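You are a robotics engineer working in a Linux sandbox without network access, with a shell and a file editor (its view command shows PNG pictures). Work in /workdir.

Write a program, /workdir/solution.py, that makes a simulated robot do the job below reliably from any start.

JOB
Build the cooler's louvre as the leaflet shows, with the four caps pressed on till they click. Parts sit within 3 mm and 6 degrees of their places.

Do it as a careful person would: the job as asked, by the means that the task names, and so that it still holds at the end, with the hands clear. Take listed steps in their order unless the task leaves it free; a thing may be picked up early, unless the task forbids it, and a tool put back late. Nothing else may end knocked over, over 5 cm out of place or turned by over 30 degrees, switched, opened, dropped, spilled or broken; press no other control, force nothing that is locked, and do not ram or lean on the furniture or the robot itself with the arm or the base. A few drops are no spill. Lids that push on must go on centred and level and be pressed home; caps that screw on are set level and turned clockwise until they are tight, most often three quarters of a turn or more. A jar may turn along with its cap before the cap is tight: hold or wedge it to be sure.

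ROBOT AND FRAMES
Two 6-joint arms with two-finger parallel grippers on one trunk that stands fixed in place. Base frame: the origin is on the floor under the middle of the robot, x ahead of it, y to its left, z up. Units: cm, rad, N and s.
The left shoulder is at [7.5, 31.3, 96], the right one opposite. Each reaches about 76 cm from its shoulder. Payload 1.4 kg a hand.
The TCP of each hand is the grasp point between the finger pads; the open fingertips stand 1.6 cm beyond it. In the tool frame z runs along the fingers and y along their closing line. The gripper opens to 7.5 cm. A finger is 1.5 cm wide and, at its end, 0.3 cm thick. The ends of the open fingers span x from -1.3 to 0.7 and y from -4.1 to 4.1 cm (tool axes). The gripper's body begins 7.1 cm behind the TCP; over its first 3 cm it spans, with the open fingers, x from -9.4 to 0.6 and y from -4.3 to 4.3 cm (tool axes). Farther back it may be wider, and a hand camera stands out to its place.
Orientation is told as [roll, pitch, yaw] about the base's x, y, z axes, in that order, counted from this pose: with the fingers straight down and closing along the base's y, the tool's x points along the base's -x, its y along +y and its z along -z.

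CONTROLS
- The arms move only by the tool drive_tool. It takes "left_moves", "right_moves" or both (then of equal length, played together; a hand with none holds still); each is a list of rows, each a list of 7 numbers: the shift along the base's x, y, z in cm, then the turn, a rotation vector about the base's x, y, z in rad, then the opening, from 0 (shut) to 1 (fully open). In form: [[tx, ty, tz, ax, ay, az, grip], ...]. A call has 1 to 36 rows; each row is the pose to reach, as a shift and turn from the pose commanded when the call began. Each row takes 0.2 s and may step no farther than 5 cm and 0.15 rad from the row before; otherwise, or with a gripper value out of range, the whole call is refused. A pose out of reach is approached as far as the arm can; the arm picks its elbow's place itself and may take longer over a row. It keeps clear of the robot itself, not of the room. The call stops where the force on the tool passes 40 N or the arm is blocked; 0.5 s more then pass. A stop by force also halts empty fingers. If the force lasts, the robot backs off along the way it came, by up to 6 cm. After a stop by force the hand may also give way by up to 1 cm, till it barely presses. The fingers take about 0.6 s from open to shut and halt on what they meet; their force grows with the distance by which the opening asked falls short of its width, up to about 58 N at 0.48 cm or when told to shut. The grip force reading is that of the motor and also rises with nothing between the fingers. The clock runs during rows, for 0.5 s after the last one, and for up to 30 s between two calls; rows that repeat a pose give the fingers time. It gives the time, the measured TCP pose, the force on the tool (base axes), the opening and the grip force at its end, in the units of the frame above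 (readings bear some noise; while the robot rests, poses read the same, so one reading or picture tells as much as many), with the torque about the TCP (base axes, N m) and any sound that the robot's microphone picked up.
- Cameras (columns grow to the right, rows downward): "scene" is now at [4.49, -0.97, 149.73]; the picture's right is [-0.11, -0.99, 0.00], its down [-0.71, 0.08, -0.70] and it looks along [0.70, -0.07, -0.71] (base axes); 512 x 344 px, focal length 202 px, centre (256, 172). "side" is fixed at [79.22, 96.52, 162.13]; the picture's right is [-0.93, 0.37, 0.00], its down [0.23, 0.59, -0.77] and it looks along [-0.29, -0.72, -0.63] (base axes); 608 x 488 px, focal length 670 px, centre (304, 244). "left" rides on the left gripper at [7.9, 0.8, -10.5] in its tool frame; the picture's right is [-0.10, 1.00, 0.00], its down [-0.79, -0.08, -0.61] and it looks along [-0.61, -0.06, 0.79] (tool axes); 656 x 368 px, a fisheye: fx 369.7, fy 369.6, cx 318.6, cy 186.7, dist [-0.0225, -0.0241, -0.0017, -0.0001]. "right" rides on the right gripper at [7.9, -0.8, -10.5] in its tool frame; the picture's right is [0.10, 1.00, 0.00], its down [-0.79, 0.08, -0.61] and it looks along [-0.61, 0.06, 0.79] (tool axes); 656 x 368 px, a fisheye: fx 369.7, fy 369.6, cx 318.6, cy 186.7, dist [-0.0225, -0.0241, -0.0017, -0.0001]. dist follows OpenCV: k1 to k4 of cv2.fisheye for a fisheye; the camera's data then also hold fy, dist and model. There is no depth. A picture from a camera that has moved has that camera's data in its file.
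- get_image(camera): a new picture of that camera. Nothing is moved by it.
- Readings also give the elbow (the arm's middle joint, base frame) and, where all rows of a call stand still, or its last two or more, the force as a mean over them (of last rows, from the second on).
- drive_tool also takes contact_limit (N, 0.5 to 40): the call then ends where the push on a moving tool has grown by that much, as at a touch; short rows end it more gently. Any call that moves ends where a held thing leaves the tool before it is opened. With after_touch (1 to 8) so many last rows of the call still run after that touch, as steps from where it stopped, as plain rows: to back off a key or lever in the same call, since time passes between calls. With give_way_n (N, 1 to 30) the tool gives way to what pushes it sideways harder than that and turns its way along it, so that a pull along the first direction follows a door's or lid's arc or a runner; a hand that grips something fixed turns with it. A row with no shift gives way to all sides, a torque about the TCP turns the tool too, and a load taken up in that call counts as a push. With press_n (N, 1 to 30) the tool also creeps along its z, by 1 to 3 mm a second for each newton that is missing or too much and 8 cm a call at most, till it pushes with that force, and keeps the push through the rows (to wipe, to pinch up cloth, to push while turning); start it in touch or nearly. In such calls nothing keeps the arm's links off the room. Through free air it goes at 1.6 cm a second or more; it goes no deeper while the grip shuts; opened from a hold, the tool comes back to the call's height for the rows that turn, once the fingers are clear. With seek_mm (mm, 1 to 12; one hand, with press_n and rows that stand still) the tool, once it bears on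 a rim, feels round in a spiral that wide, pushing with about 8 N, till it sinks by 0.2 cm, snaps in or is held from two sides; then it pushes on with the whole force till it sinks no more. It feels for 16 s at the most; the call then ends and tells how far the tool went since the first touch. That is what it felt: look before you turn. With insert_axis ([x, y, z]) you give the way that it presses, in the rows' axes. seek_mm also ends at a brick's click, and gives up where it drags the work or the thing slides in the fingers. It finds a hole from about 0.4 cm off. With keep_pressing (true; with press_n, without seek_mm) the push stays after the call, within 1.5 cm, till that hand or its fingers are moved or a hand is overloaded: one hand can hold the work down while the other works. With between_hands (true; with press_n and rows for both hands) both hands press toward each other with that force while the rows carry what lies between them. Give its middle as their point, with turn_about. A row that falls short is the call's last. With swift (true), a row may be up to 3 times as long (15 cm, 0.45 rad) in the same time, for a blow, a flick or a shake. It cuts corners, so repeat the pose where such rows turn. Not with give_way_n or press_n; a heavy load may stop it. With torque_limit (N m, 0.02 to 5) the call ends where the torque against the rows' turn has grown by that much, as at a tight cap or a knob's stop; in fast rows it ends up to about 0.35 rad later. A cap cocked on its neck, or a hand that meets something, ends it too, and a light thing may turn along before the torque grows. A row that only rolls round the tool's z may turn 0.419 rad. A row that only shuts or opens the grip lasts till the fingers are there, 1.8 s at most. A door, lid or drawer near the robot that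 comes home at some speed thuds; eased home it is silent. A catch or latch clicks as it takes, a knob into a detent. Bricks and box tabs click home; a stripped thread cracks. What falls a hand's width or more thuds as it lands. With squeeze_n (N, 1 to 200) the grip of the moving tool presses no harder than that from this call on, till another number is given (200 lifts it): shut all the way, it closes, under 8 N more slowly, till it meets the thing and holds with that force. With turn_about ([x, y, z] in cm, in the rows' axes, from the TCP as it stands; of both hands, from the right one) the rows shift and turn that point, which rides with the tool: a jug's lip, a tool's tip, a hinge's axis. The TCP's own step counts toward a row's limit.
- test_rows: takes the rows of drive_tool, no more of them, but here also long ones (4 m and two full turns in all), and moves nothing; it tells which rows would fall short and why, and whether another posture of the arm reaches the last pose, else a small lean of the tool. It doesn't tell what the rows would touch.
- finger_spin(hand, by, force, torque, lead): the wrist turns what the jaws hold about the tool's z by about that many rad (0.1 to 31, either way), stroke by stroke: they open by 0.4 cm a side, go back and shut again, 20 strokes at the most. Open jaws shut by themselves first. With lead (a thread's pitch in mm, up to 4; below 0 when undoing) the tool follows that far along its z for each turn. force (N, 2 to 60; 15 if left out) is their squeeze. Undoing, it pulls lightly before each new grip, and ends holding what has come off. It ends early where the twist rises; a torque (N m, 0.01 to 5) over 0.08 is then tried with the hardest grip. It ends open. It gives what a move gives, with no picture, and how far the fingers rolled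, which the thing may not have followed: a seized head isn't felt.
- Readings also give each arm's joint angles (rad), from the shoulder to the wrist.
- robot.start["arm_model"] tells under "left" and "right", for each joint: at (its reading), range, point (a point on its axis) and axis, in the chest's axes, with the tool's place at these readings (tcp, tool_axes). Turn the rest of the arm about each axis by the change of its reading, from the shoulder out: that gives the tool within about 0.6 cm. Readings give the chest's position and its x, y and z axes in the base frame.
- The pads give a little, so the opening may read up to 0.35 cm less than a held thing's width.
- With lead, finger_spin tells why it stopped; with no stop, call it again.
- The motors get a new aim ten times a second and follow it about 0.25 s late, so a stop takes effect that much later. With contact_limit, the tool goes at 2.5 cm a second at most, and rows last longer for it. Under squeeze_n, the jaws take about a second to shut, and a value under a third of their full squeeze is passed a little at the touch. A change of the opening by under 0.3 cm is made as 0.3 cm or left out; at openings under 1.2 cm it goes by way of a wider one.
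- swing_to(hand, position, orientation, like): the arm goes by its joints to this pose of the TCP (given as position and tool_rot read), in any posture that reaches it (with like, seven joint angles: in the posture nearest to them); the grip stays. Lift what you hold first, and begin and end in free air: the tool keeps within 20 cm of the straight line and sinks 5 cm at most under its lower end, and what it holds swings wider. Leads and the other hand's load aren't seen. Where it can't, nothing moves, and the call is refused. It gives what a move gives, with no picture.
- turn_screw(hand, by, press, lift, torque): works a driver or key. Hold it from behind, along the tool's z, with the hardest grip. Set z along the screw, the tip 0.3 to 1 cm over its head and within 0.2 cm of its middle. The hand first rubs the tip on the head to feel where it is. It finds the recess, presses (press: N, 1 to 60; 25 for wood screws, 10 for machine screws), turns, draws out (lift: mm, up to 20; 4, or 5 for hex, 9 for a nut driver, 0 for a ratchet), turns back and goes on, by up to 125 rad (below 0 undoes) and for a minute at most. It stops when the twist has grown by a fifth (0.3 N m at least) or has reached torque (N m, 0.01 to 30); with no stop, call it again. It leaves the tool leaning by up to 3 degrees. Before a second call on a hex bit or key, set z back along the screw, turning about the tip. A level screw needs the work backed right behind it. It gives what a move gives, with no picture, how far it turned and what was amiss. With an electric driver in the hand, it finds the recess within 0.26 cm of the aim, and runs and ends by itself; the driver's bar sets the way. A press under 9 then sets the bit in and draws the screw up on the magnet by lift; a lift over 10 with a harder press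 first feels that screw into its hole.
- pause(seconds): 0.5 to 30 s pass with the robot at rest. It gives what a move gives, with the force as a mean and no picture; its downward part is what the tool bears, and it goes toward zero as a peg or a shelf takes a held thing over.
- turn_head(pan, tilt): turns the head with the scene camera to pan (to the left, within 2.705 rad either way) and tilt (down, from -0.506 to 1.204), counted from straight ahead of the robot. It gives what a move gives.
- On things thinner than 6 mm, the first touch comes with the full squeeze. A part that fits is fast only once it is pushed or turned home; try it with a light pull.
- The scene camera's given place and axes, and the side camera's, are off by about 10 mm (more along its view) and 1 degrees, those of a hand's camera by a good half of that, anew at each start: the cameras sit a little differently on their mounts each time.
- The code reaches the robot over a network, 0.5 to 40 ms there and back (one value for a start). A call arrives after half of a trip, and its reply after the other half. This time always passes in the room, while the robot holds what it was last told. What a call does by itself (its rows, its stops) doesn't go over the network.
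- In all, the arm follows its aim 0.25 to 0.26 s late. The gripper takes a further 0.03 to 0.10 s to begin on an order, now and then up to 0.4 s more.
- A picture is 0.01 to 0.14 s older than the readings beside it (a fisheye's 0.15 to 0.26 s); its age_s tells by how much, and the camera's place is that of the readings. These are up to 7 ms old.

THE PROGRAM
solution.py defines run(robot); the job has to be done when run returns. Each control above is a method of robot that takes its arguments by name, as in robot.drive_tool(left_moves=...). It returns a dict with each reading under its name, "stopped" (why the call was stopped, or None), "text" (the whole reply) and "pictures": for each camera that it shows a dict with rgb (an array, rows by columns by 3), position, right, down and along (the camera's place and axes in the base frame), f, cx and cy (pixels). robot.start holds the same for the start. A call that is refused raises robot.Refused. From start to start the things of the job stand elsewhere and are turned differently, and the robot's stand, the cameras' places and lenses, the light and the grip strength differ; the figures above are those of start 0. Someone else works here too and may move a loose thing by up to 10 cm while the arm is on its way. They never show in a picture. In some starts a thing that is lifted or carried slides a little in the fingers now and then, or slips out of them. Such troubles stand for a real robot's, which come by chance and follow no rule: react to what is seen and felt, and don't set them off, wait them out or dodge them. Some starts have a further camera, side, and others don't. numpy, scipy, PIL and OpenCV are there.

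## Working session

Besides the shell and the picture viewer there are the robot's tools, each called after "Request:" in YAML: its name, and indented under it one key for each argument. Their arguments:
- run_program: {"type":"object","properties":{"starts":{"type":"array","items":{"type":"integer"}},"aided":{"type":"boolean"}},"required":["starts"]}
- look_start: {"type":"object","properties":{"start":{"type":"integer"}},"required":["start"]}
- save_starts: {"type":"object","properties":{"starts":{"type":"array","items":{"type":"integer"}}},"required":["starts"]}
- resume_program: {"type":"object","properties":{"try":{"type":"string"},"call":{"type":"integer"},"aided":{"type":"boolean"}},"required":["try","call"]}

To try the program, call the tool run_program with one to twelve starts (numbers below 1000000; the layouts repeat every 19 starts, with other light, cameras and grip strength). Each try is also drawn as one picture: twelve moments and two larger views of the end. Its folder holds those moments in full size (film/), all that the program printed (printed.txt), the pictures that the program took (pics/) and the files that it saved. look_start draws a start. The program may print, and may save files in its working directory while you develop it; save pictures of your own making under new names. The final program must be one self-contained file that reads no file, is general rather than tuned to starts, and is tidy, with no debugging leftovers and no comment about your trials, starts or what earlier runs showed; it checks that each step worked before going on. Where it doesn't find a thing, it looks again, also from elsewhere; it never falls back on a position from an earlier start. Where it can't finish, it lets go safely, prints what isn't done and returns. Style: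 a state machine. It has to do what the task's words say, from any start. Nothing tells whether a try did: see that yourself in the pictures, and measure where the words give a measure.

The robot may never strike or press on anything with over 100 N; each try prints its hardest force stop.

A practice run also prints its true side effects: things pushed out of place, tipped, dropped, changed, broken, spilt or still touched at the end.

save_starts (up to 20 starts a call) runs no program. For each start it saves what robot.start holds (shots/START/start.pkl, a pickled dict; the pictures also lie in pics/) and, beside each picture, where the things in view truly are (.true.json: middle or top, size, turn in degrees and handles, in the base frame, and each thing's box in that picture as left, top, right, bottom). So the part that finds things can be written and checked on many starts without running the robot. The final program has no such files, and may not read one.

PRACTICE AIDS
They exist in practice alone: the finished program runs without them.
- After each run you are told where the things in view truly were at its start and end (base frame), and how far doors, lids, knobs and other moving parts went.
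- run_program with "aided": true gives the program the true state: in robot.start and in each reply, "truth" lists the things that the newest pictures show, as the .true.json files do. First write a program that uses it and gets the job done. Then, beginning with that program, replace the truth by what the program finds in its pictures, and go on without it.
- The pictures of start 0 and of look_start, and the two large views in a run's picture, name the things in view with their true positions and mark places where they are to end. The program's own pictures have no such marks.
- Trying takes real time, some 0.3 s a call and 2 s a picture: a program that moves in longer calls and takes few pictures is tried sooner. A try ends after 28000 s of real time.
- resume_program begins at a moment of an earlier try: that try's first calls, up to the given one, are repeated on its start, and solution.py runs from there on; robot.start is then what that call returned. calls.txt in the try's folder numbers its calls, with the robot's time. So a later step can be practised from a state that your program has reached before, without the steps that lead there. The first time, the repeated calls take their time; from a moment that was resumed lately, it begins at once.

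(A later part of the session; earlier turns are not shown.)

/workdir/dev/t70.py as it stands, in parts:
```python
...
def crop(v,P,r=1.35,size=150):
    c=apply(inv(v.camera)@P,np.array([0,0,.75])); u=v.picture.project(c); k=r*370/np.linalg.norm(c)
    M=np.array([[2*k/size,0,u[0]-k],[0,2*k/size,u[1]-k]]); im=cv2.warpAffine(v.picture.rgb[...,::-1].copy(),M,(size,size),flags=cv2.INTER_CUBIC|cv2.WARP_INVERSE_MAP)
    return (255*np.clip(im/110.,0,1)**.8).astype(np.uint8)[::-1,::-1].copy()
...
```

```bash
cd /workdir && cat src/f_parts.py && cat dev/t88.py && cat dev/dry.py && cat dev/rec.py
```

```text
# ---------------------------------------------------------------- the parts (cm, each from the middle of its foot)

SIDES = (1, -1)
SLOTS = (np.arange(8) - 3.5) * 2.8      # the vanes' places along the frame
RAIL, RAIL_TOP = 7.5, 3.9               # the rails' middle lines, across the frame, and their height
POST, POST_TOP = 12.2, 6.1              # the posts' places along the rails, and their height
PIN = 2.6                               # the height of a vane's pins over its foot
HANG = 0.75                             # the height of a seated vane's foot in the frame
BOARD = 0.6                             # the jig's board under the frame
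TABLE_GUESS = 74.0                      # where the search for the frame begins
HALF_TURN = level((0, 0, 0), np.pi)


class Kind:
    """A sort of thing: shape and colour for pictures, boxes to keep clear of, and its foot's height at rest."""

    def __init__(self, name, shape, colour, boxes, foot):
        self.name, self.shape, self.colour, self.foot = name, shape, colour, foot
        boxes = np.sort(np.array(boxes, float), axis=1)
        self.middles, self.halves = boxes.mean(1), (boxes[:, 1] - boxes[:, 0]) / 2
        self.hull = box(boxes[:, 0].min(0), boxes[:, 1].max(0))
        self.axis = np.eye(3)[np.argmax(self.hull[-1] - self.hull[0])]
        self.sight_points = grid(*(a + (b - a) * np.array([0, 0.04, 0.15, 0.5, 0.85, 0.96, 1] if b - a > 6 else [0, 1])
                                   for a, b in zip(*self.hull[[0, -1]])))
        self.skin = np.vstack([grid(*(np.linspace(a, b, int((b - a) / 2.5) + 2) for a, b in zip(*ends)))
                               for ends in boxes])

    def distance(self, points):
        out = np.abs(points[:, None] - self.middles) - self.halves
        return (np.linalg.norm(np.maximum(out, 0), axis=2) + np.minimum(out.max(2), 0)).min(1)


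def frame_kind():
    blocks, rods = [], []
    boxes = [((-15.0, -9.8, -BOARD), (15.0, 9.8, 0.0))]
    for s in SIDES:
        blocks.append(box((-13.4, s * 6.8, 0), (13.4, s * 8.2, 3.1)))
        for a, b in zip(np.r_[-13.4, SLOTS + 0.31], np.r_[SLOTS - 0.31, 13.4]):
            first = [(a, RAIL_TOP)] if a == -13.4 else [(a, RAIL_TOP - 0.2), (a + 0.2, RAIL_TOP)]
            last = [(b, RAIL_TOP)] if b == 13.4 else [(b, RAIL_TOP - 0.2), (b - 0.2, RAIL_TOP)]
            blocks.append(prism([(a, 3.1), (b, 3.1)] + first + last, 1, s * 6.8, s * 8.2))
        blocks.append(box((s * 12.4, -6.8, 0), (s * 13.4, 6.8, 3.5)))
        rods += [((t * POST, s * RAIL, RAIL_TOP), (t * POST, s * RAIL, POST_TOP - 0.12), 0.275) for t in SIDES]
        boxes += [((-13.4, s * 6.8, 0), (13.4, s * 8.2, RAIL_TOP)), ((s * 12.4, -8.2, 0), (s * 13.4, 8.2, 3.5)),
                  ((-15.0, s * 8.2, 0), (15.0, s * 9.8, 1.1)), ((s * 13.4, -9.8, 0), (s * 15.0, 9.8, 1.1))]
        boxes += [((t * POST - 0.3, s * RAIL - 0.3, 0), (t * POST + 0.3, s * RAIL + 0.3, POST_TOP)) for t in SIDES]
    return Kind("frame", Shape(blocks, rods, pitch=0.25), "grey", boxes, BOARD)


def vane_kind():
    blocks = [box((-0.15, -6.62, 0), (0.15, 6.62, 1.8))]
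    blocks += [prism([(s * 0.7, 1.8), (s * 6.62, 1.8), (s * 6.62, 3.4), (s * 0.9, 3.4), (s * 0.7, 3.2)], 0, -0.15, 0.15)
               for s in SIDES]
    rods = [((0, s * 6.62, PIN), (0, s * 8.1, PIN), 0.27) for s in SIDES]
    boxes = [((-0.15, -6.6, 0), (0.15, 6.6, 3.4)), ((-0.25, -8.1, 2.35), (0.25, 8.1, 2.85))]
    return Kind("vane", Shape(blocks, rods, pitch=0.15), "cream", boxes, 0.6)


def link_kind():
    body, knob = ((-10.8, -0.6, 0), (10.8, 0.6, 2.0)), ((-0.95, -0.55, 2.0), (0.95, 0.55, 4.2))
    blocks = [box((-10.8, -0.6, 0.8), body[1]), box(*knob)]
    blocks += [box((a, -0.6, 0), (b, 0.6, 0.8)) for a, b in zip(np.r_[-10.8, SLOTS + 0.2], np.r_[SLOTS - 0.2, 10.8])]
    return Kind("link bar", Shape(blocks), "orange", [body, knob], 0.0)


def strip_kind():
    body = (-13.0, -0.7, 0), (13.0, 0.7, 1.0)
    shape = Shape([box((-12.985, -0.685, 0.015), (12.985, 0.685, 0.985))],
                  rings=[((s * POST, 0, 1.0), EZ, 0.32) for s in SIDES], pitch=0.12)
    shape.core = grid(span(12, 1.0), [0.0], [0.5])
    return Kind("keeper strip", shape, "blue", [body], 1.2)


FRAME, VANE, LINK_BAR, STRIP = frame_kind(), vane_kind(), link_kind(), strip_kind()
CAP = Kind("cap", Shape([], [((0, 0, 0), (0, 0, 1.43), 0.8)], pitch=0.1), "black",
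           [((-0.75, -0.75, 0), (0.75, 0.75, 1.6))], 0.0)
LOUVRE = Kind("louvre", None, None, [((-13.4, -8.2, 0), (13.4, 8.2, 5.2))], BOARD)
STAND = Kind("vane stand", None, None, [((-11.5, -5.0, 0), (11.5, 5.0, 1.5))], 0.0)
REST = Kind("strip rest", None, None,
            [((s * 6.5, -4.5, 0), (s * 7.5, 4.5, 1.2)) for s in SIDES] + [((-7, -0.5, 0), (7, 0.5, 1.2))], 0.0)
TRUNK = Kind("robot's trunk", None, None, [((-20, -60, 60), (16.2, 60, 86.4)), ((-6, -6, 86), (6, 6, 150))] +
             [((0, s * 23.7, 86), (12.4, s * 36.3, 98.2)) for s in SIDES], 0.0)


# ---------------------------------------------------------------- the gripper (tool axes)

FULL = 7.5                              # the widest opening
# A finger's cross-sections: z, how far it reaches back along x, and its thickness.
FINGER = np.array([(1.6, -0.6, 0.15), (1.3, -1.3, 0.2), (-1.04, -2.94, 0.62), (-5.13, -5.8, 2.32), (-6.0, -6.4, 2.32)])
FRONT = 0.68
FINGER_END = np.array([(FRONT, 0, 1.6), (-0.6, 0, 1.6), (-1.3, 0, 1.3)])
CAMERA = np.array([8.4, 0.0, -12.6])    # the middle of its housing
FINGER_SHAPES = [Shape([np.vstack([box((back, 0, z), (FRONT, s * thick, z)) for z, back, thick in sections])
                        for sections in (FINGER[:3], FINGER[2:])], pitch=9) for s in SIDES]
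CARRIAGE_SHAPE = Shape([box((-9.4, -6.2, -9.0), (0.75, 6.2, -5.9))], pitch=9)
BODY_SHAPE = Shape([], [((-4.4, 0, -8.0), (-4.4, 0, -22.0), 4.2), ((0, 0, -12.0), (9.0, 0, -10.5), 1.3)], pitch=9)


def finger_edges(width):
    """The edges of the fingers that their own camera sees plainly."""
    lines = [((FRONT, 0.2, 1.28), (FRONT, 0.58, -0.83), 16), ((FRONT, 0.72, -1.286), (FRONT, 2.066, -4.516), 24),
             ((FRONT, 0.045, 1.6), (FRONT, 0.1, 1.6), 2)]
    if width > 3:
        lines.append(((-1.7, 0.006, 0.76), (-4.783, 0.048, -3.72), 24))
    return Wire([((a + EY * width / 2) * [1, s, 1], (b + EY * width / 2) * [1, s, 1], n)
                 for a, b, n in lines for s in SIDES])


from dry import *
import core
core.note=lambda *a:None
def why(J,cap):
    W=J.world; t0=time.time()
    print('cap in frame',apply(inv(W.frame.T),cap.T[:3,3]),'room',elbow_room(W,CAP,cap.T,[cap]),'leaf',on_map(W.bench.leaflet,cap.T[:3,3]),'inside',on_map(W.bench.inside,cap.T[:3,3]),'cost',taking_cost(W,cap,cap.T))
    ways=lanes(W,cap); print(' lanes',[(round(c,1),round(yaw_of(l)/DEG),n) for c,l,n in ways])
    for c,lane,length in ways:
        steps=np.linspace(-RUN_IN,length,int(length/1.5)+3); strips=np.array([lane@pose(s*EX) for s in steps])[:,None]@PLOUGHS
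        free=clearance(W,strips,STRIP_BALLS,[W.all(STRIP)[0],cap],FAR).min(0); print('  free',np.sort(free)[::-8][:10].round(2))
    m=Planner(W,[]).sweeping(cap); print(' move',m and (m.hand.side,m.cost,m.stroke.length),round(time.time()-t0,1))
if __name__=='__main__':
  for run,n in (('055_start216',110),('053_start1014',33),('040_start197',33)):
    J=job_at(run,n); J.move=None; cap=min(J.world.all(CAP),key=lambda c:np.linalg.norm(c.T[:2,3]-[65,-14])); why(J,cap)
  J=job_at('055_start210',81); J.move=None; cap=min(J.world.all(CAP),key=lambda c:np.linalg.norm(c.T[:2,3]-[66,2.5])); T=cap.T
  for d in ((0,0),(0.3,-2.1),(0,-2.1),(0.3,-2.5),(0.3,-3)):
    cap.T=shifted(T,[*d,0]); why(J,cap); print([(round(c,2),t.T[:2,3]) for c,t in J.awkward_caps(EASY)],[(round(c,2),t.T[:2,3]) for c,t in J.awkward_caps(HARD)]); m=J.fetching(Planner(J.world,[])); print(' fetch',m and (m.thing.kind.name,m.cost))
"""the world after a run's survey, by replay (cached in /workdir/keep)"""
from off import *
import os,time
KINDS=(FRAME,VANE,LINK_BAR,STRIP,CAP,STAND,REST,LOUVRE)
class P(pickle.Pickler):
    def persistent_id(s,o): return o.name if isinstance(o,Kind) else None
class U(pickle.Unpickler):
    def persistent_load(s,n): return {k.name:k for k in KINDS}[n]
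class Replay:
    class Refused(Exception): pass
    def __init__(s,run): s.L=calls(f'/workdir/runs/{run}'); s.start=s.L[0][2]; s.n=0
    def call(s,**kw): s.n+=1; return s.L[s.n][2]
    drive_tool=get_image=call
def surveyed(run):
    J=Job(Replay(run)); J.survey(); W=J.world
    for h in W.hands: h.robot=h.reply=None; h.first_view.picture._responses={}; h.first_view.picture._likeness={}
    with open(f"/workdir/keep/L{int(run.split('start')[1])%19}.pkl",'wb') as f: P(f).dump(W)
    return W
def layout(k): return U(open(f'/workdir/keep/L{k}.pkl','rb')).load()
def job(W):
    J=Job.__new__(Job); J.world=W; J.shunned=[]; J.seats=seats(W); J.move=None; J.troubles=J.strokes=J.searches=0; return J
def job_at(run,n=10**9,name='choose'):
    import io,core
    kept,jobs=pickle.load(open(f'/workdir/runs/{run}/jobs.pkl','rb')); K={k.name:k for k in KINDS}
    class V(pickle.Unpickler):
        def persistent_load(s,p):
            if p[0]=='kind': return K[p[1]]
            if p[0]=='grip': return HANDLING[K[p[1]]].grips[p[2]]
            if p[0]=='class': return getattr(core,p[1])
            if p[0]=='bench': b=Bench.__new__(Bench); b.__dict__.update(kept[p[1]]); return b
    J=V(io.BytesIO(jobs[max(k for k in jobs if k[1]==name and k[0]<=n)])).load()
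    for h,g in zip(J.world.hands,layout(0).hands): h.first_view=g.first_view
    return J
def old_job(run,n):
    W,V,_=snapshot(run,n); R=Job(Replay(run)); R.survey(); W.bench=R.world.bench; J=job(W); J.seats=R.seats
    for t in W.things:
        if t.seated: t.place=min((s for s in J.seats if s.kind is t.kind),key=lambda s:np.linalg.norm((s.T-t.T)[:3,3]))
    return J
if __name__=='__main__':
  for a in sys.argv[1:]:
    W=surveyed(a) if 'start' in a else layout(a); t0=time.time(); J=job(W); out=[]
    for k in range(30):
        if J.choose()!=J.take: break
        m=J.move; out.append(f"{m.thing.kind.name[0]}{m.hand.side[0].upper()}{m.cost:.1f}"+(f"/{m.grip.lean}" if m.grip.lean else '')+('' if m.place.seat else f"({m.thing.T[0,3]:.0f},{m.thing.T[1,3]:.0f})>"))
        m.thing.T=m.place.T; m.thing.place=m.place
    print(a,len(W.all(CAP)),*out,'LEFT',len(J.empty_seats()),round(time.time()-t0),flush=True)
# ======== development harness
import pickle as _pk, time as _time, traceback as _tb, os as _os
np.set_printoptions(precision=2, suppress=True, linewidth=200)
_LOG = []; _NOTES = []; _SNAPS = {}
def note(*a):
    _NOTES.append(f'[{len(_LOG)-1}] '+' '.join(f'{x:.2f}' if isinstance(x,(float,np.floating)) else str(x) for x in a))
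def _lq(seen,v):
    q=[seen.seen(t,[v]) for t in seen.landmarks[1:]]; n=sum(c for a,c in q)
    return f'{sum(a*c for a,c in q)/max(n,1):.2f}/{n}'
def note_look(seen):
    F=seen.world.frame; W=seen.world
    _SNAPS[len(_LOG)-1]=dict(hands=[dict(mount=h.mount,residual=h.residual,joints=h.joints,width=h.width,lag=h.lag) for h in W.hands],model=W.hands[0].model.x.copy(),
        things=[(t.kind.name,t._T,t.hand and t.hand.side,t.grip,t in W.things,t.seated) for t in seen.shown+[t for t in W.things if t not in seen.shown]],
        loose=[(seen.shown.index(t),seen.sigma.reshape(-1,6)[len(seen.views)+k]) for k,t in enumerate(seen.loose)],views=[v.hand.side for v in seen.views],x=seen.x)
    note('  look',*[f"{v.hand.side[0]}:F{seen.seen(F,[v])[0]:.2f}/{seen.seen(F,[v])[1]} L{_lq(seen,v)}"+''.join(f" t{seen.seen(t,[v])[0]:.2f}/{seen.seen(t,[v])[1]}" for t in seen.loose) for v in seen.views],*[f'c{seen.colour(t):.2f}' for t in seen.loose],'x',seen.x.reshape(-1,6)[:,:3].ravel())
    ims=[]
    for v in seen.views:
        im=cv2.resize((255*(v.picture.rgb[...,::-1]/255)**.7).astype(np.uint8),None,fx=2,fy=2,interpolation=cv2.INTER_CUBIC)
        for x in seen.fit.sights:
            if x.used and x.picture is v.picture:
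                for u in x.pixels(x.outline(seen.fit.sights,900)[0]):
                    a,b=np.round(u*2+.5).astype(int); im[b:b+1,a:a+2]=(0,255,0) if x.key[1] is F else (0,0,255)
        ims.append(im[::-1,::-1])
    cv2.imwrite(f'look{len(_LOG)-1:04d}.jpg',np.vstack(ims),[cv2.IMWRITE_JPEG_QUALITY,85])
def _strip(r): return {k: (v if k != 'pictures' else {c: {a: b for a, b in p.items() if a != 'rgb'} for c, p in v.items()}) for k, v in r.items()}
class _Rec:
    def __init__(s, robot):
        s._r, s.start, s.Refused = robot, robot.start, robot.Refused
        _LOG.append(('start', {}, _strip(robot.start)))
    def __getattr__(s, name):
        def f(**kw):
            try: r = getattr(s._r, name)(**kw)
            except s.Refused as e:
                _LOG.append((name, kw, {'refused': str(e)})); raise
            _LOG.append((name, kw, _strip(r)))
            for k in r:
                if 'sound' in k and r[k]: note('SOUND',r[k])
            return r
        return f
_run = run
def run(robot):
    t0=_time.process_time()
    try: _run(_Rec(robot))
    except Exception: print(_tb.format_exc()[-700:]); note(_tb.format_exc())
    finally:
        note('cpu',_time.process_time()-t0)
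        _pk.dump((_KEPT,_JOBS),open('jobs.pkl','wb')); _pk.dump(_LOG, open('log.pkl', 'wb')); _pk.dump(_SNAPS, open('snaps.pkl', 'wb')); open('notes.txt','w').write('\n'.join(_NOTES)+'\n')
# the job's state at each choice
import io as _io
_KEPT=[]; _JOBS={}
class _P(_pk.Pickler):
    def persistent_id(s,o):
        if isinstance(o,Kind): return ('kind',o.name)
        if isinstance(o,_Rec): return ('robot',)
        if isinstance(o,View): return ('view',o.hand.side)
        if isinstance(o,dict) and 'text' in o: return ('reply',)
        if isinstance(o,Bench):
            if not any(o.__dict__ is k for k in _KEPT): _KEPT.append(o.__dict__)
            return ('bench',len(_KEPT)-1)
        if isinstance(o,Grip): return next((('grip',k.name,h.grips.index(o)) for k,h in HANDLING.items() if o in h.grips),None)
        if isinstance(o,type) and o.__name__ in globals() and o.__module__==Job.__module__: return ('class',o.__name__)
def _keeping(name):
    old=getattr(Job,name)
    def f(self):
        b=_io.BytesIO(); _P(b).dump(self); _JOBS[len(_LOG)-1,name]=b.getvalue()
        try: return old(self)
        finally:
            if name=='report': _pk.dump((_KEPT,_JOBS),open('jobs.pkl','wb'))
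    f.__name__=name; setattr(Job,name,f)
for _n in ('choose','sweep','carry','report'): _keeping(_n)
```

```bash
cd /workdir && ls runs | tail -24 && ls runs/055_start216 | head -30 && grep -n "STATE\|MOVE\|found\|TROUBLE" runs/055_start216/notes.txt | head -30; nproc
```

```text
047_start206
047_start207
047_start208
053_start1014
053_start1035
053_start1040
053_start1050
053_start1063
053_start1079
053_start1093
053_start208
054_start209
054_start210
054_start211
054_start212
054_start213
054_start214
054_start215
054_start216
055_start210
055_start216
sol_015.py
sol_016.py
sol_018.py
calls.txt
film
film.png
jobs.pkl
log.pkl
look0034.jpg
look0038.jpg
look0045.jpg
look0051.jpg
look0056.jpg
look0065.jpg
look0071.jpg
look0077.jpg
look0081.jpg
look0085.jpg
look0088.jpg
look0093.jpg
look0097.jpg
look0099.jpg
look0102.jpg
look0109.jpg
look0115.jpg
look0120.jpg
look0124.jpg
look0127.jpg
look0129.jpg
look0136.jpg
look0142.jpg
look0147.jpg
look0151.jpg
1:[0] STATE survey
12:[18] found [8, 2, 1, 3] [ 65.14 -36.18]q0.96/254 c0.94 [ 74.14 -44.54]q0.95/247 c0.92 [ 56.73 -52.22]q0.86/240 c0.78
13:[32] found [8, 2, 1, 4] [ 65.14 -36.18]q0.96/254 c0.94 [ 74.14 -44.54]q0.95/247 c0.92 [ 56.73 -52.22]q0.86/240 c0.78 [ 64.77 -14.53]q0.89/121 c1.00
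14:[32] STATE choose
15:[32] MOVE keeper strip right 5.89 lean 0 tilt -0.00 [ 45.86 -36.44] [ 45.86 -36.44] False
16:[32] STATE take
24:[41] STATE sweep
40:[81] STATE sweep
41:[81] STATE carry
43:[85] STATE set_in
52:[93] STATE release
55:[97] STATE choose
56:[97] MOVE vane left 1.56 lean 0 tilt 35.00 [53.1  22.76] [55.14 -1.65] True
57:[97] STATE take
65:[105] STATE carry
67:[109] STATE set_in
76:[120] STATE release
79:[124] STATE choose
80:[124] MOVE vane right 0.35 lean 0 tilt 30.00 [55.14 -1.65] [ 54.29 -12.81] True
81:[124] STATE take
89:[132] STATE carry
91:[136] STATE set_in
100:[147] STATE release
103:[151] STATE choose
104:[151] MOVE vane left 1.65 lean 0 tilt 50.00 [53.5  25.53] [ 54.5  -10.02] True
105:[151] STATE take
113:[159] STATE carry
115:[164] STATE set_in
127:[176] STATE release
130:[180] STATE choose
2
```

```bash
cd /workdir && grep -n "STROKE\|sweep cap\|found\|TROUBLE" runs/055_start210/notes.txt | cut -c1-220 | head -30; for r in runs/0[45]*; do if [ -f $r/notes.txt ]; then n=$(grep -c STROKE $r/notes.txt); if [ $n -gt 0 ]; then s=${r##*start}; echo $r layout $((s % 19)) strokes $n; fi; fi; done
```

```text
12:[18] found [8, 2, 1, 4] [ 72.31 -28.28]q0.94/248 c0.98 [76.25 -9.73]q0.93/244 c0.95 [ 39.44 -19.89]q0.88/175 c0.94 [65.93  2.51]q0.85/154 c0.91
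24:[25] STROKE inf [76.25 -9.73] 4.67 -142.57 6.00 45.00
26:[29] sweep cap [ 0.27 -0.36  0.  ] True tip [-1.06  0.16  3.42] True [-0.5 -0.2  0.7]
28:[34] sweep cap [ 0.29 -0.36  0.  ] True tip [-1.57 -0.32  1.72] True [-1.   0.3  0.3]
30:[39] sweep cap [ 0.31 -0.39  0.  ] True tip [-1.61 -0.47  0.33] True [ 0.5 -0.6 -1.2]
32:[48] sweep cap [ 2.64 -0.48  0.  ] True tip [ 2.7  -0.62 -0.05] True [ 1.   0.8 -1.3]
34:[54] sweep cap [ 5.1  -0.25  0.  ] True tip [ 5.1  -0.52 -0.11] True [-0.5  1.1 -1.6]
36:[58] sweep cap [ 6.03 -0.13  0.  ] True tip [ 6.05 -0.23 -0.05] True [ 0.   0.6 -0.3]
38:[62] sweep cap [ 6.02 -0.14  0.  ] True tip [ 5.8  -0.03  3.32] True [ 0.1 -0.8 -1.6]
65:[87] STROKE inf [65.93  2.51] 6.12 -82.57 6.00 75.00
67:[92] sweep cap [-0.07  0.01  0.  ] True tip [-1.59  0.    4.14] True [ 1.5  1.5 -0.1]
69:[98] sweep cap [-0.07  0.01  0.  ] False tip [-1.78 -0.07  1.35] True [ 1.7  1.4 -0.2]
71:[102] sweep cap [-0.11  0.01  0.  ] True tip [-2.31  0.05  0.2 ] True [0.5 0.1 0.6]
73:[111] sweep cap [2.39 0.01 0.  ] False tip [ 2.24 -0.06 -0.05] True [ 0.8  1.9 -0.9]
75:[117] sweep cap [4.89 0.01 0.  ] False tip [4.84 0.1  0.16] True [ 1.4  1.4 -0.3]
77:[121] sweep cap [6.   0.01 0.  ] False tip [ 5.9  -0.11 -0.12] True [ 1.6 -0.4 -1.4]
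79:[125] sweep cap [5.93 0.08 0.  ] True tip [ 6.2  -0.55  2.67] True [ 2.9  1.  -0.3]
runs/040_start191 layout 1 strokes 2
runs/040_start196 layout 6 strokes 2
runs/040_start197 layout 7 strokes 2
runs/040_start200 layout 10 strokes 1
runs/053_start1014 layout 7 strokes 2
runs/053_start1063 layout 18 strokes 1
runs/053_start1093 layout 10 strokes 1
runs/053_start208 layout 18 strokes 1
runs/055_start210 layout 1 strokes 2
runs/055_start216 layout 7 strokes 1
```

View /workdir/runs/054_start216/film.png

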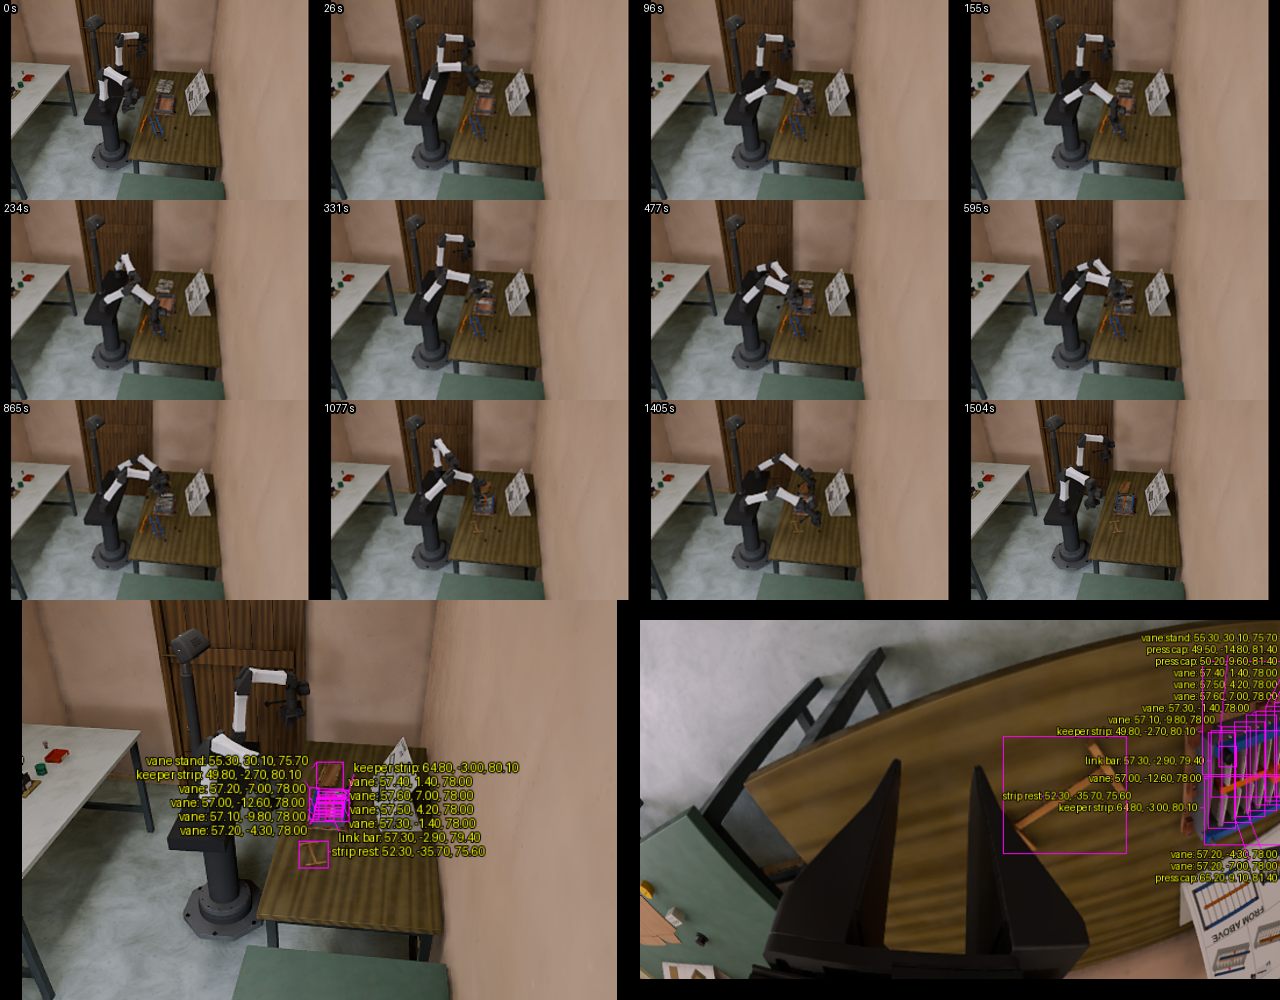

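```bash
cd /workdir && ls runs/054_start210 runs/054_start210/film | head -40; cat runs/054_start210/printed.txt; ls runs/054_start210/pics | sed -n 1,80p | tr '\n' ' '; sed -n 60,135p runs/054_start210/calls.txt | cut -c1-150
```

```text
runs/054_start210:
calls.txt
film
film.png
pics
printed.txt
solution.py

runs/054_start210/film:
00_0s.png
01_27s.png
02_91s.png
03_117s.png
04_157s.png
05_256s.png
06_370s.png
07_507s.png
08_657s.png
09_890s.png
10_1157s.png
11_1410s.png
No cap that a hand can bring to its seat was found.
Not done: 1 x cap
000_left.json 000_left.png 000_right.json 000_right.png 000_scene.json 000_scene.png 000_side.json 000_side.png 002_left.json 002_left.png 005_left.json 005_left.png 007_left.json 007_left.png 010_left.json 010_left.png 014_right.json 014_right.png 016_right.json 016_right.png 019_right.json 019_right.png 021_right.json 021_right.png 026_right.json 026_right.png 028_right.json 028_right.png 037_right.json 037_right.png 038_left.json 038_left.png 044_right.json 044_right.png 045_left.json 045_left.png 049_right.json 049_right.png 050_left.json 050_left.png 060_right.json 060_right.png 061_left.json 061_left.png 066_right.json 066_right.png 067_left.json 067_left.png 070_right.json 070_right.png 071_left.json 071_left.png 075_right.json 075_right.png 076_left.json 076_left.png 081_right.json 081_right.png 082_left.json 082_left.png 085_right.json 085_right.png 086_left.json 086_left.png 095_right.json 095_right.png 096_left.json 096_left.png 100_right.json 100_right.png 101_left.json 101_left.png 105_right.json 105_right.png 106_left.json 106_left.png 108_right.json 108_right.png 109_left.json 109_left.png 60 143.8 s drive_tool
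61 143.8 s get_image
62 143.8 s get_image
63 145.9 s drive_tool
64 147.4 s drive_tool
65 148.8 s drive_tool
66 148.8 s get_image
67 148.8 s get_image
68 150.9 s drive_tool
69 152.2 s drive_tool
70 152.2 s get_image
71 152.2 s get_image
72 154.3 s drive_tool
73 155.8 s drive_tool
74 157.2 s drive_tool
75 158.3 s drive_tool
76 159.4 s drive_tool
77 160.7 s drive_tool
78 162.0 s drive_tool
79 162.0 s get_image
80 162.1 s get_image
81 164.2 s drive_tool
82 165.7 s drive_tool
83 165.7 s get_image
84 165.8 s get_image
85 201.9 s drive_tool
86 207.6 s drive_tool
87 207.6 s get_image
88 207.6 s get_image
89 211.6 s drive_tool
90 211.6 s get_image
91 211.7 s get_image
92 214.0 s drive_tool
93 215.6 s drive_tool
94 216.9 s drive_tool
95 216.9 s get_image
96 216.9 s get_image
97 218.6 s drive_tool
98 220.6 s drive_tool
99 220.6 s get_image
100 220.6 s get_image
101 255.5 s drive_tool
102 255.5 s get_image
103 259.3 s drive_tool
104 262.6 s drive_tool
105 262.6 s get_image
106 265.0 s drive_tool
107 267.0 s drive_tool
108 268.7 s drive_tool
109 273.6 s drive_tool
110 279.9 s drive_tool
111 279.9 s get_image
112 279.9 s get_image
113 284.1 s drive_tool
114 287.5 s drive_tool
115 287.5 s get_image
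116 287.5 s get_image
117 290.0 s drive_tool
118 291.5 s drive_tool
119 293.0 s drive_tool
120 293.0 s get_image
121 293.1 s get_image
122 295.1 s drive_tool
123 297.2 s drive_tool
124 297.2 s get_image
125 297.2 s get_image
126 331.5 s drive_tool
127 331.6 s get_image
128 335.3 s drive_tool
129 335.3 s get_image
130 337.7 s drive_tool
131 339.9 s drive_tool
132 341.6 s drive_tool
133 346.8 s drive_tool
134 347.2 s get_image
135 347.2 s get_image
```

```bash
cd /workdir && ls runs/054_start210/pics | grep png | sed -n 36,75p | tr '\n' ' '; sed -n 135,185p runs/054_start210/calls.txt | cut -c1-150 | tr '\n' ';'; echo; ls runs/053_start1014/look0[01]* | tr '\n' ' '; grep -n "STROKE\|sweep cap" runs/053_start1014/notes.txt | cut -c1-200
```

```text
101_left.png 105_right.png 106_left.png 108_right.png 109_left.png 114_right.png 115_left.png 118_right.png 119_left.png 122_left.png 125_left.png 132_left.png 133_right.png 136_left.png 137_right.png 142_left.png 143_right.png 146_left.png 147_right.png 150_left.png 152_left.png 157_left.png 158_right.png 163_left.png 164_right.png 167_left.png 168_right.png 173_left.png 174_right.png 177_left.png 178_right.png 181_left.png 184_left.png 189_left.png 190_right.png 193_left.png 194_right.png 199_left.png 200_right.png 203_left.png 135 347.2 s get_image;136 351.5 s drive_tool;137 354.9 s drive_tool;138 358.2 s drive_tool;139 358.2 s get_image;140 358.2 s get_image;141 362.6 s drive_tool;142 365.9 s drive_tool;143 365.9 s get_image;144 366.0 s get_image;145 368.8 s drive_tool;146 370.3 s drive_tool;147 371.6 s drive_tool;148 371.6 s get_image;149 371.7 s get_image;150 373.8 s drive_tool;151 375.9 s drive_tool;152 375.9 s get_image;153 376.0 s get_image;154 410.3 s drive_tool;155 410.3 s get_image;156 414.1 s drive_tool;157 417.4 s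 drive_tool;158 417.4 s get_image;159 419.7 s drive_tool;160 421.7 s drive_tool;161 423.5 s drive_tool;162 428.5 s drive_tool;163 429.0 s get_image;164 429.0 s get_image;165 433.4 s drive_tool;166 433.4 s get_image;167 433.4 s get_image;168 436.1 s drive_tool;169 437.6 s drive_tool;170 439.2 s drive_tool;171 440.1 s drive_tool;172 440.1 s get_image;173 440.1 s get_image;174 443.8 s drive_tool;175 445.9 s drive_tool;176 445.9 s get_image;177 446.0 s get_image;178 480.3 s drive_tool;179 480.3 s get_image;180 484.1 s drive_tool;181 484.1 s get_image;182 486.4 s drive_tool;183 488.4 s drive_tool;184 490.1 s drive_tool;185 495.2 s drive_tool;
runs/053_start1014/look0034.jpg runs/053_start1014/look0037.jpg runs/053_start1014/look0044.jpg runs/053_start1014/look0049.jpg runs/053_start1014/look0054.jpg runs/053_start1014/look0063.jpg runs/053_start1014/look0069.jpg runs/053_start1014/look0074.jpg runs/053_start1014/look0078.jpg runs/053_start1014/look0083.jpg runs/053_start1014/look0089.jpg runs/053_start1014/look0094.jpg runs/053_start1014/look0103.jpg runs/053_start1014/look0109.jpg runs/053_start1014/look0115.jpg runs/053_start1014/look0119.jpg runs/053_start1014/look0123.jpg runs/053_start1014/look0126.jpg runs/053_start1014/look0131.jpg runs/053_start1014/look0135.jpg runs/053_start1014/look0137.jpg runs/053_start1014/look0139.jpg runs/053_start1014/look0146.jpg runs/053_start1014/look0154.jpg runs/053_start1014/look0157.jpg runs/053_start1014/look0168.jpg runs/053_start1014/look0173.jpg runs/053_start1014/look0177.jpg runs/053_start1014/look0182.jpg runs/053_start1014/look0186.jpg runs/053_start1014/look0189.jpg runs/053_start1014/look0191.jpg runs/053_start1014/look0198.jpg 25:[40] STROKE inf [ 74.24 -44.37] 5.25 145.70 7.50 60.00
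27:[44] sweep cap [ 0.11 -0.05  0.  ] True tip [-1.43  0.02  3.48] True [ 0.7  0.8 -0.6]
29:[49] sweep cap [ 0.17 -0.09  0.  ] True tip [-1.62 -0.15  1.57] True [-1.5 -0.1  0.2]
31:[54] sweep cap [ 0.18 -0.12  0.  ] True tip [-1.62 -0.23 -0.15] True [-0.8  0.   0.7]
33:[63] sweep cap [ 2.91 -0.07  0.  ] True tip [ 2.88 -0.02 -0.04] True [ 1.5 -0.2 -1.3]
35:[69] sweep cap [ 5.44 -0.07  0.  ] True tip [ 5.45 -0.07  0.01] True [-0.5 -0.5 -0.3]
37:[74] sweep cap [ 7.41 -0.17  0.  ] True tip [ 7.47 -0.22  0.05] True [ 0.   0.4 -1.8]
39:[78] sweep cap [ 7.41 -0.21  0.  ] True tip [ 7.46 -0.3   3.22] True [ 0.6  0.6 -2.2]
41:[78] STROKE inf [ 65.07 -14.08] 8.44 -94.30 7.50 75.00
43:[83] sweep cap [-0.15  0.02  0.  ] True tip [-2.23 -0.34  3.65] True [-0.2 -0.9  0. ]
45:[89] sweep cap [-0.16  0.03  0.  ] True tip [-2.31 -0.22  1.6 ] True [-0.5  0.6 -0.3]
47:[94] sweep cap [-0.07  0.05  0.  ] True tip [-2.18  0.01  0.17] True [0.6 0.7 0.8]
49:[103] sweep cap [2.43 0.05 0.  ] False tip [2.23 0.   0.09] True [ 0.   0.3 -0.5]
51:[109] sweep cap [5.46 0.05 0.  ] True tip [ 4.85  0.14 -0.02] True [0.9 1.1 0.3]
53:[115] sweep cap [7.5  0.05 0.  ] False tip [ 7.58  0.13 -0.1 ] True [ 1.9 -0.4 -0.6]
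55:[119] sweep cap [7.98 0.02 0.  ] True tip [ 7.56 -0.41  2.6 ] True [-1.9  0.4 -0.6]
```

```bash
cd /workdir && python3 -c "
from PIL import Image
import numpy as np
ims=[]
for n in ('075_right','076_left','081_right','082_left','085_right','086_left'):
    im=Image.open(f'runs/054_start210/pics/{n}.png').convert('RGB').rotate(180)
    ims.append((255*(np.array(im)/255)**.7).astype(np.uint8))
Image.fromarray(np.vstack([np.hstack(ims[k:k+2]) for k in (0,2,4)])).save('/tmp/m.png')
"
```

```text
(no output)
```

View /tmp/m.png

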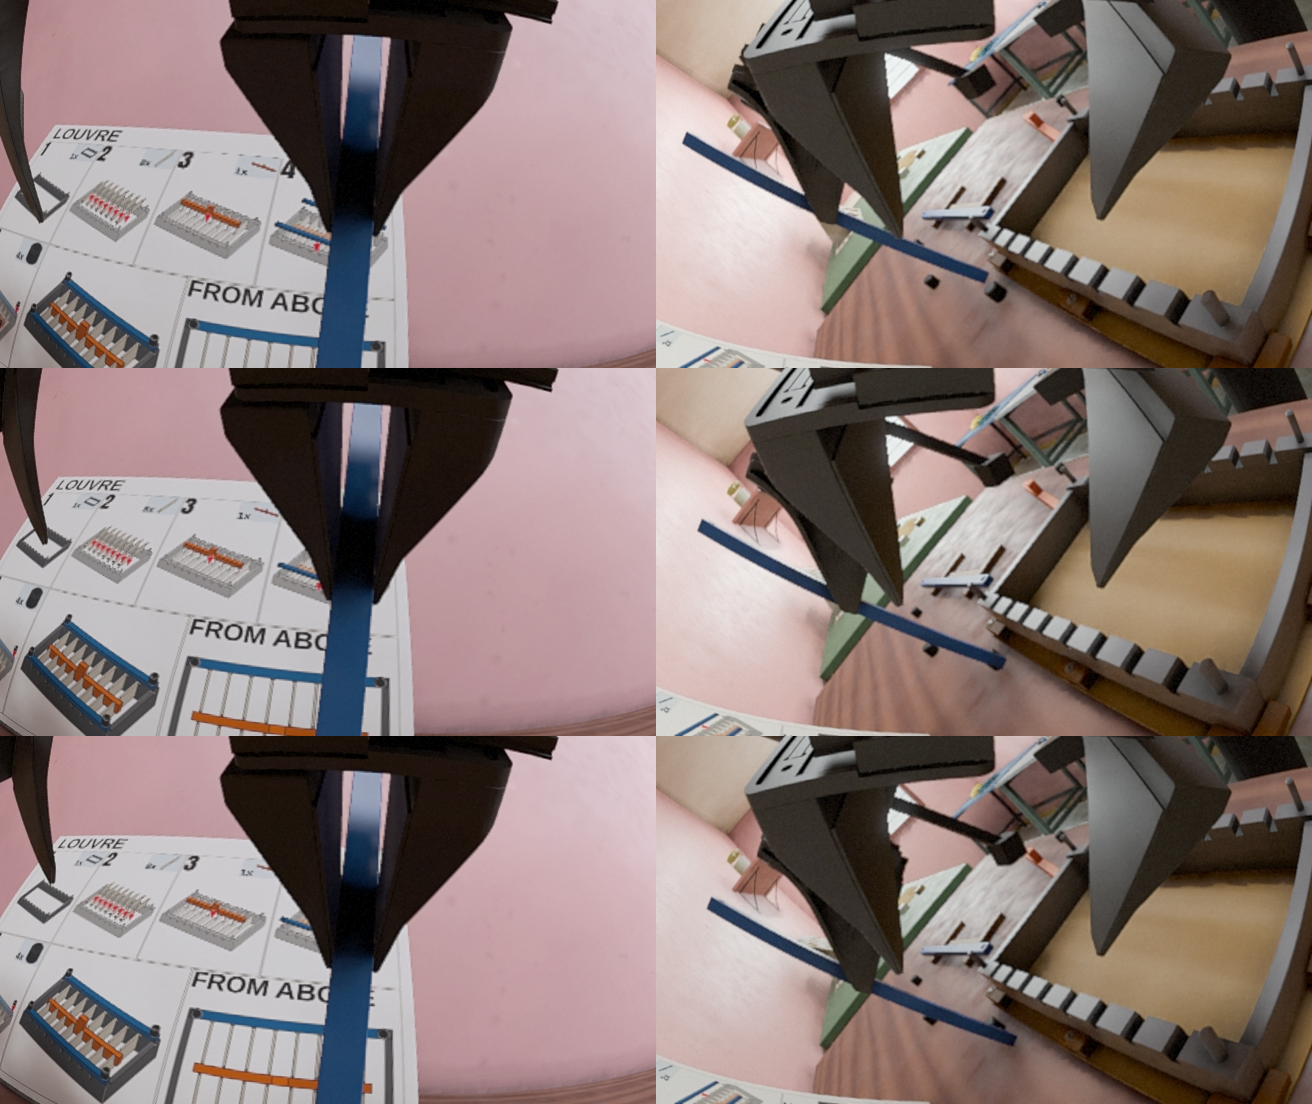

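View /workdir/runs/053_start1014/look0094.jpg

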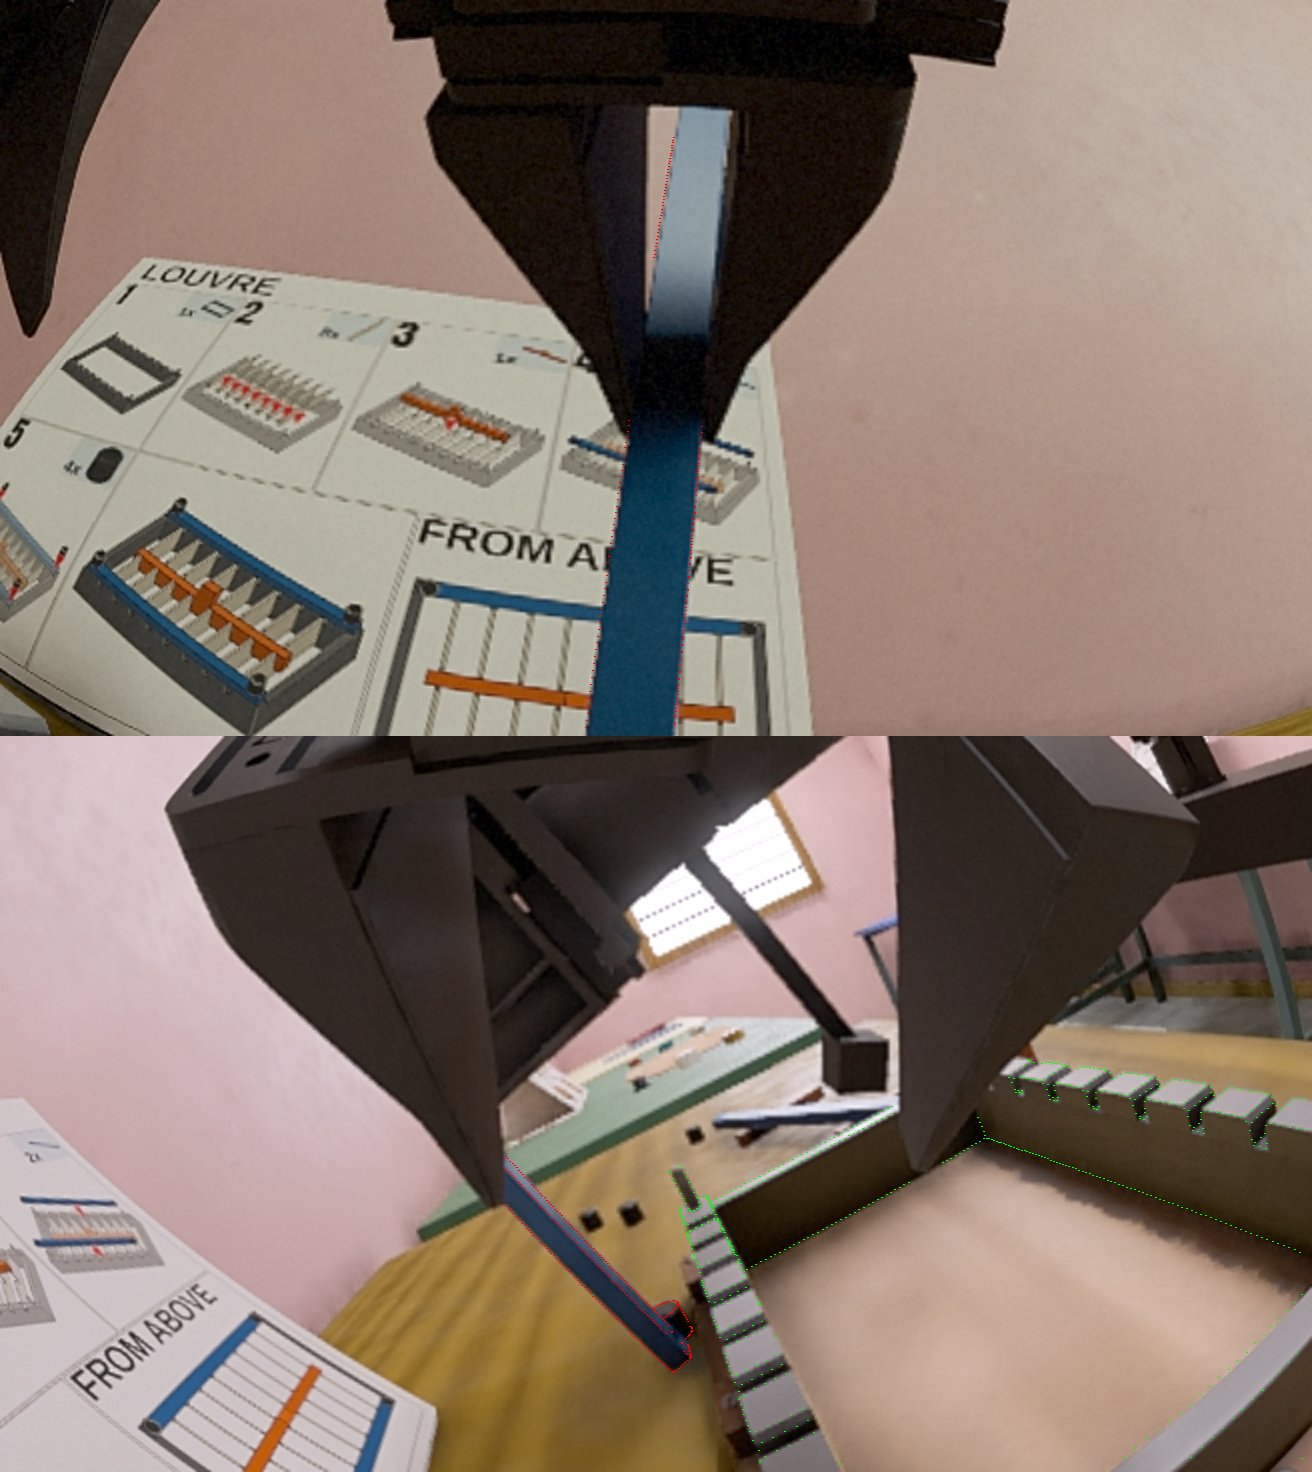

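```bash
cd /workdir && python3 -c "
from PIL import Image
import numpy as np
ims=[]
for n in ('076_left','086_left','096_left','101_left'):
    im=Image.open(f'runs/054_start210/pics/{n}.png').convert('RGB').rotate(180).crop((220,190,460,360)).resize((720,510),Image.BICUBIC)
    ims.append((255*(np.array(im)/255)**.7).astype(np.uint8))
Image.fromarray(np.vstack([np.hstack(ims[k:k+2]) for k in (0,2)])).save('/tmp/m.png')
"; sed -n '/def follow/,/^    def [a-z_]*(self/p' src/g_hand.py; grep -n "def shows" -A14 src/h_world.py; grep -n "def seen" -A12 src/h_world.py; grep -n "def adopt" -A25 src/h_world.py; grep -n "AT_REST =" -B1 -A8 src/*.py
```

```text
    def follow(self, T):
        """Goes straight to T in short steps, each allowing for the lag that the last one left; False if it is held up."""
        start, step = self.T, change(self.T, T)
        count = int(np.linalg.norm(step[:3]) / 0.7) + 1
        for k in range(1, count + 1):
            if not self.slide(changed(start, step * k / count), 0.3) or gap(self.read, self.aim) > 2.5:
                return False
            self.lag = change(self.read, self.aim)
        return True

    def grip(self, opening, **options):
184:    def shows(self, thing):
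185-        """Whether the thing is plainly there where it was fitted: by edges and colour, or, as colours
186-        tell little in shade, by its edges alone if it was expected there."""
187-        (quality, points), colour = self.seen(thing), self.colour(thing)
188-        plain = quality > 0.45 and colour - (2.5 * self.colour(thing, 1.8) if thing.kind is CAP else 0) > 0.4
189-        expected = quality > 0.55 and thing in self.world.things and (thing.kind is not CAP or colour > 0.4)
190-        return points > 25 and (plain or expected)
191-
192-    def adopt(self, things=None):
193-        """Takes the fitted poses as the truth about the hands and these things."""
194-        found = {thing: self.pose(thing) for thing in (self.loose if things is None else things)}
195-        for n, view in enumerate(self.views):
196-            hand, T = view.hand, self.tool(view)
197-            if self.seen(self.world.frame, [view])[1] > 150 and self.seen(self.world.frame, [view])[0] > 0.45:
198-                hand.model.learn(hand.side, view.joints, T, self.fit.covariance[6 * n:6 * n + 6, 6 * n:6 * n + 6])
164:    def seen(self, thing, views=None):
165-        """The share of a thing's visible edges that were found, and how many edge points are visible."""
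166-        pick = [getattr(s, "key", None) in [(view, thing) for view in views or self.views] for s in self.fit.sights]
167-        count = self.fit.count[pick].sum()
168-        return self.fit.match[pick] @ self.fit.count[pick] / max(count, 1), count
169-
170-    def colour(self, thing, halo=0.0):
171-        """How well the thing's inside shows its colour; with halo, a ring of that radius about its middle."""
172-        values = [[]]
173-        for sight in self.sights_of(thing):
174-            points = sight.shape.core
175-            if halo:
176-                middle = points.mean(0)
192:    def adopt(self, things=None):
193-        """Takes the fitted poses as the truth about the hands and these things."""
194-        found = {thing: self.pose(thing) for thing in (self.loose if things is None else things)}
195-        for n, view in enumerate(self.views):
196-            hand, T = view.hand, self.tool(view)
197-            if self.seen(self.world.frame, [view])[1] > 150 and self.seen(self.world.frame, [view])[0] > 0.45:
198-                hand.model.learn(hand.side, view.joints, T, self.fit.covariance[6 * n:6 * n + 6, 6 * n:6 * n + 6])
199-            if view.joints is hand.joints:
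200-                hand.residual = inv(hand.pose_at(hand.joints)) @ T
201-        for thing, T in found.items():
202-            thing.T = T
203-
204-
205-class World:
206-    def __init__(self, robot):
207-        model = ArmModel()
208-        self.hands = [Hand(robot, side, model) for side in ("left", "right")]
209-        self.things, self.lost, self.frame, self.bench = [], [], None, None
210-
211-    @property
212-    def table(self):
213-        return self.frame.T[2, 3] - BOARD
214-
215-    def all(self, kind):
216-        return [thing for thing in self.things if thing.kind is kind]
217-
src/h_world.py-3-CAMERA_SIGMA = np.array([0.3, 0.3, 0.3, 0.012, 0.012, 0.012])
src/h_world.py:4:AT_REST = np.array([0.4, 0.4, 0.08, 0.006, 0.006, 0.02])
src/h_world.py-5-TUMBLED = np.array([0.4, 0.4, 0.4, 0.03, 0.03, 0.03])
src/h_world.py-6-ASKEW = np.array([0.5, 0.5, 0.2, 0.015, 0.04, 0.04])
src/h_world.py-7-IN_HAND = np.array([0.15, 0.15, 0.15, 0.03, 0.03, 0.03])
src/h_world.py-8-LET_GO = np.array([0.1, 0.1, 0.15, 0.015, 0.03, 0.01])
src/h_world.py-9-CAP_IN_HAND = np.array([0.15, 0.15, 0.15, 0.012, 0.012, 0.012])
src/h_world.py-10-BLADE_IN_HAND = np.array([0.05, 0.15, 0.15, 0.03, 0.008, 0.005])
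src/h_world.py-11-ROUND = np.array([1, 1, 1, 1, 1, 1e-3])                                       # a cap's turn doesn't matter
src/h_world.py-12-LANDMARK = {FRAME: 1.0, VANE: 0.2, LINK_BAR: 0.3, STRIP: 0.5, CAP: 0.3}       # how far a seated part is trusted
```

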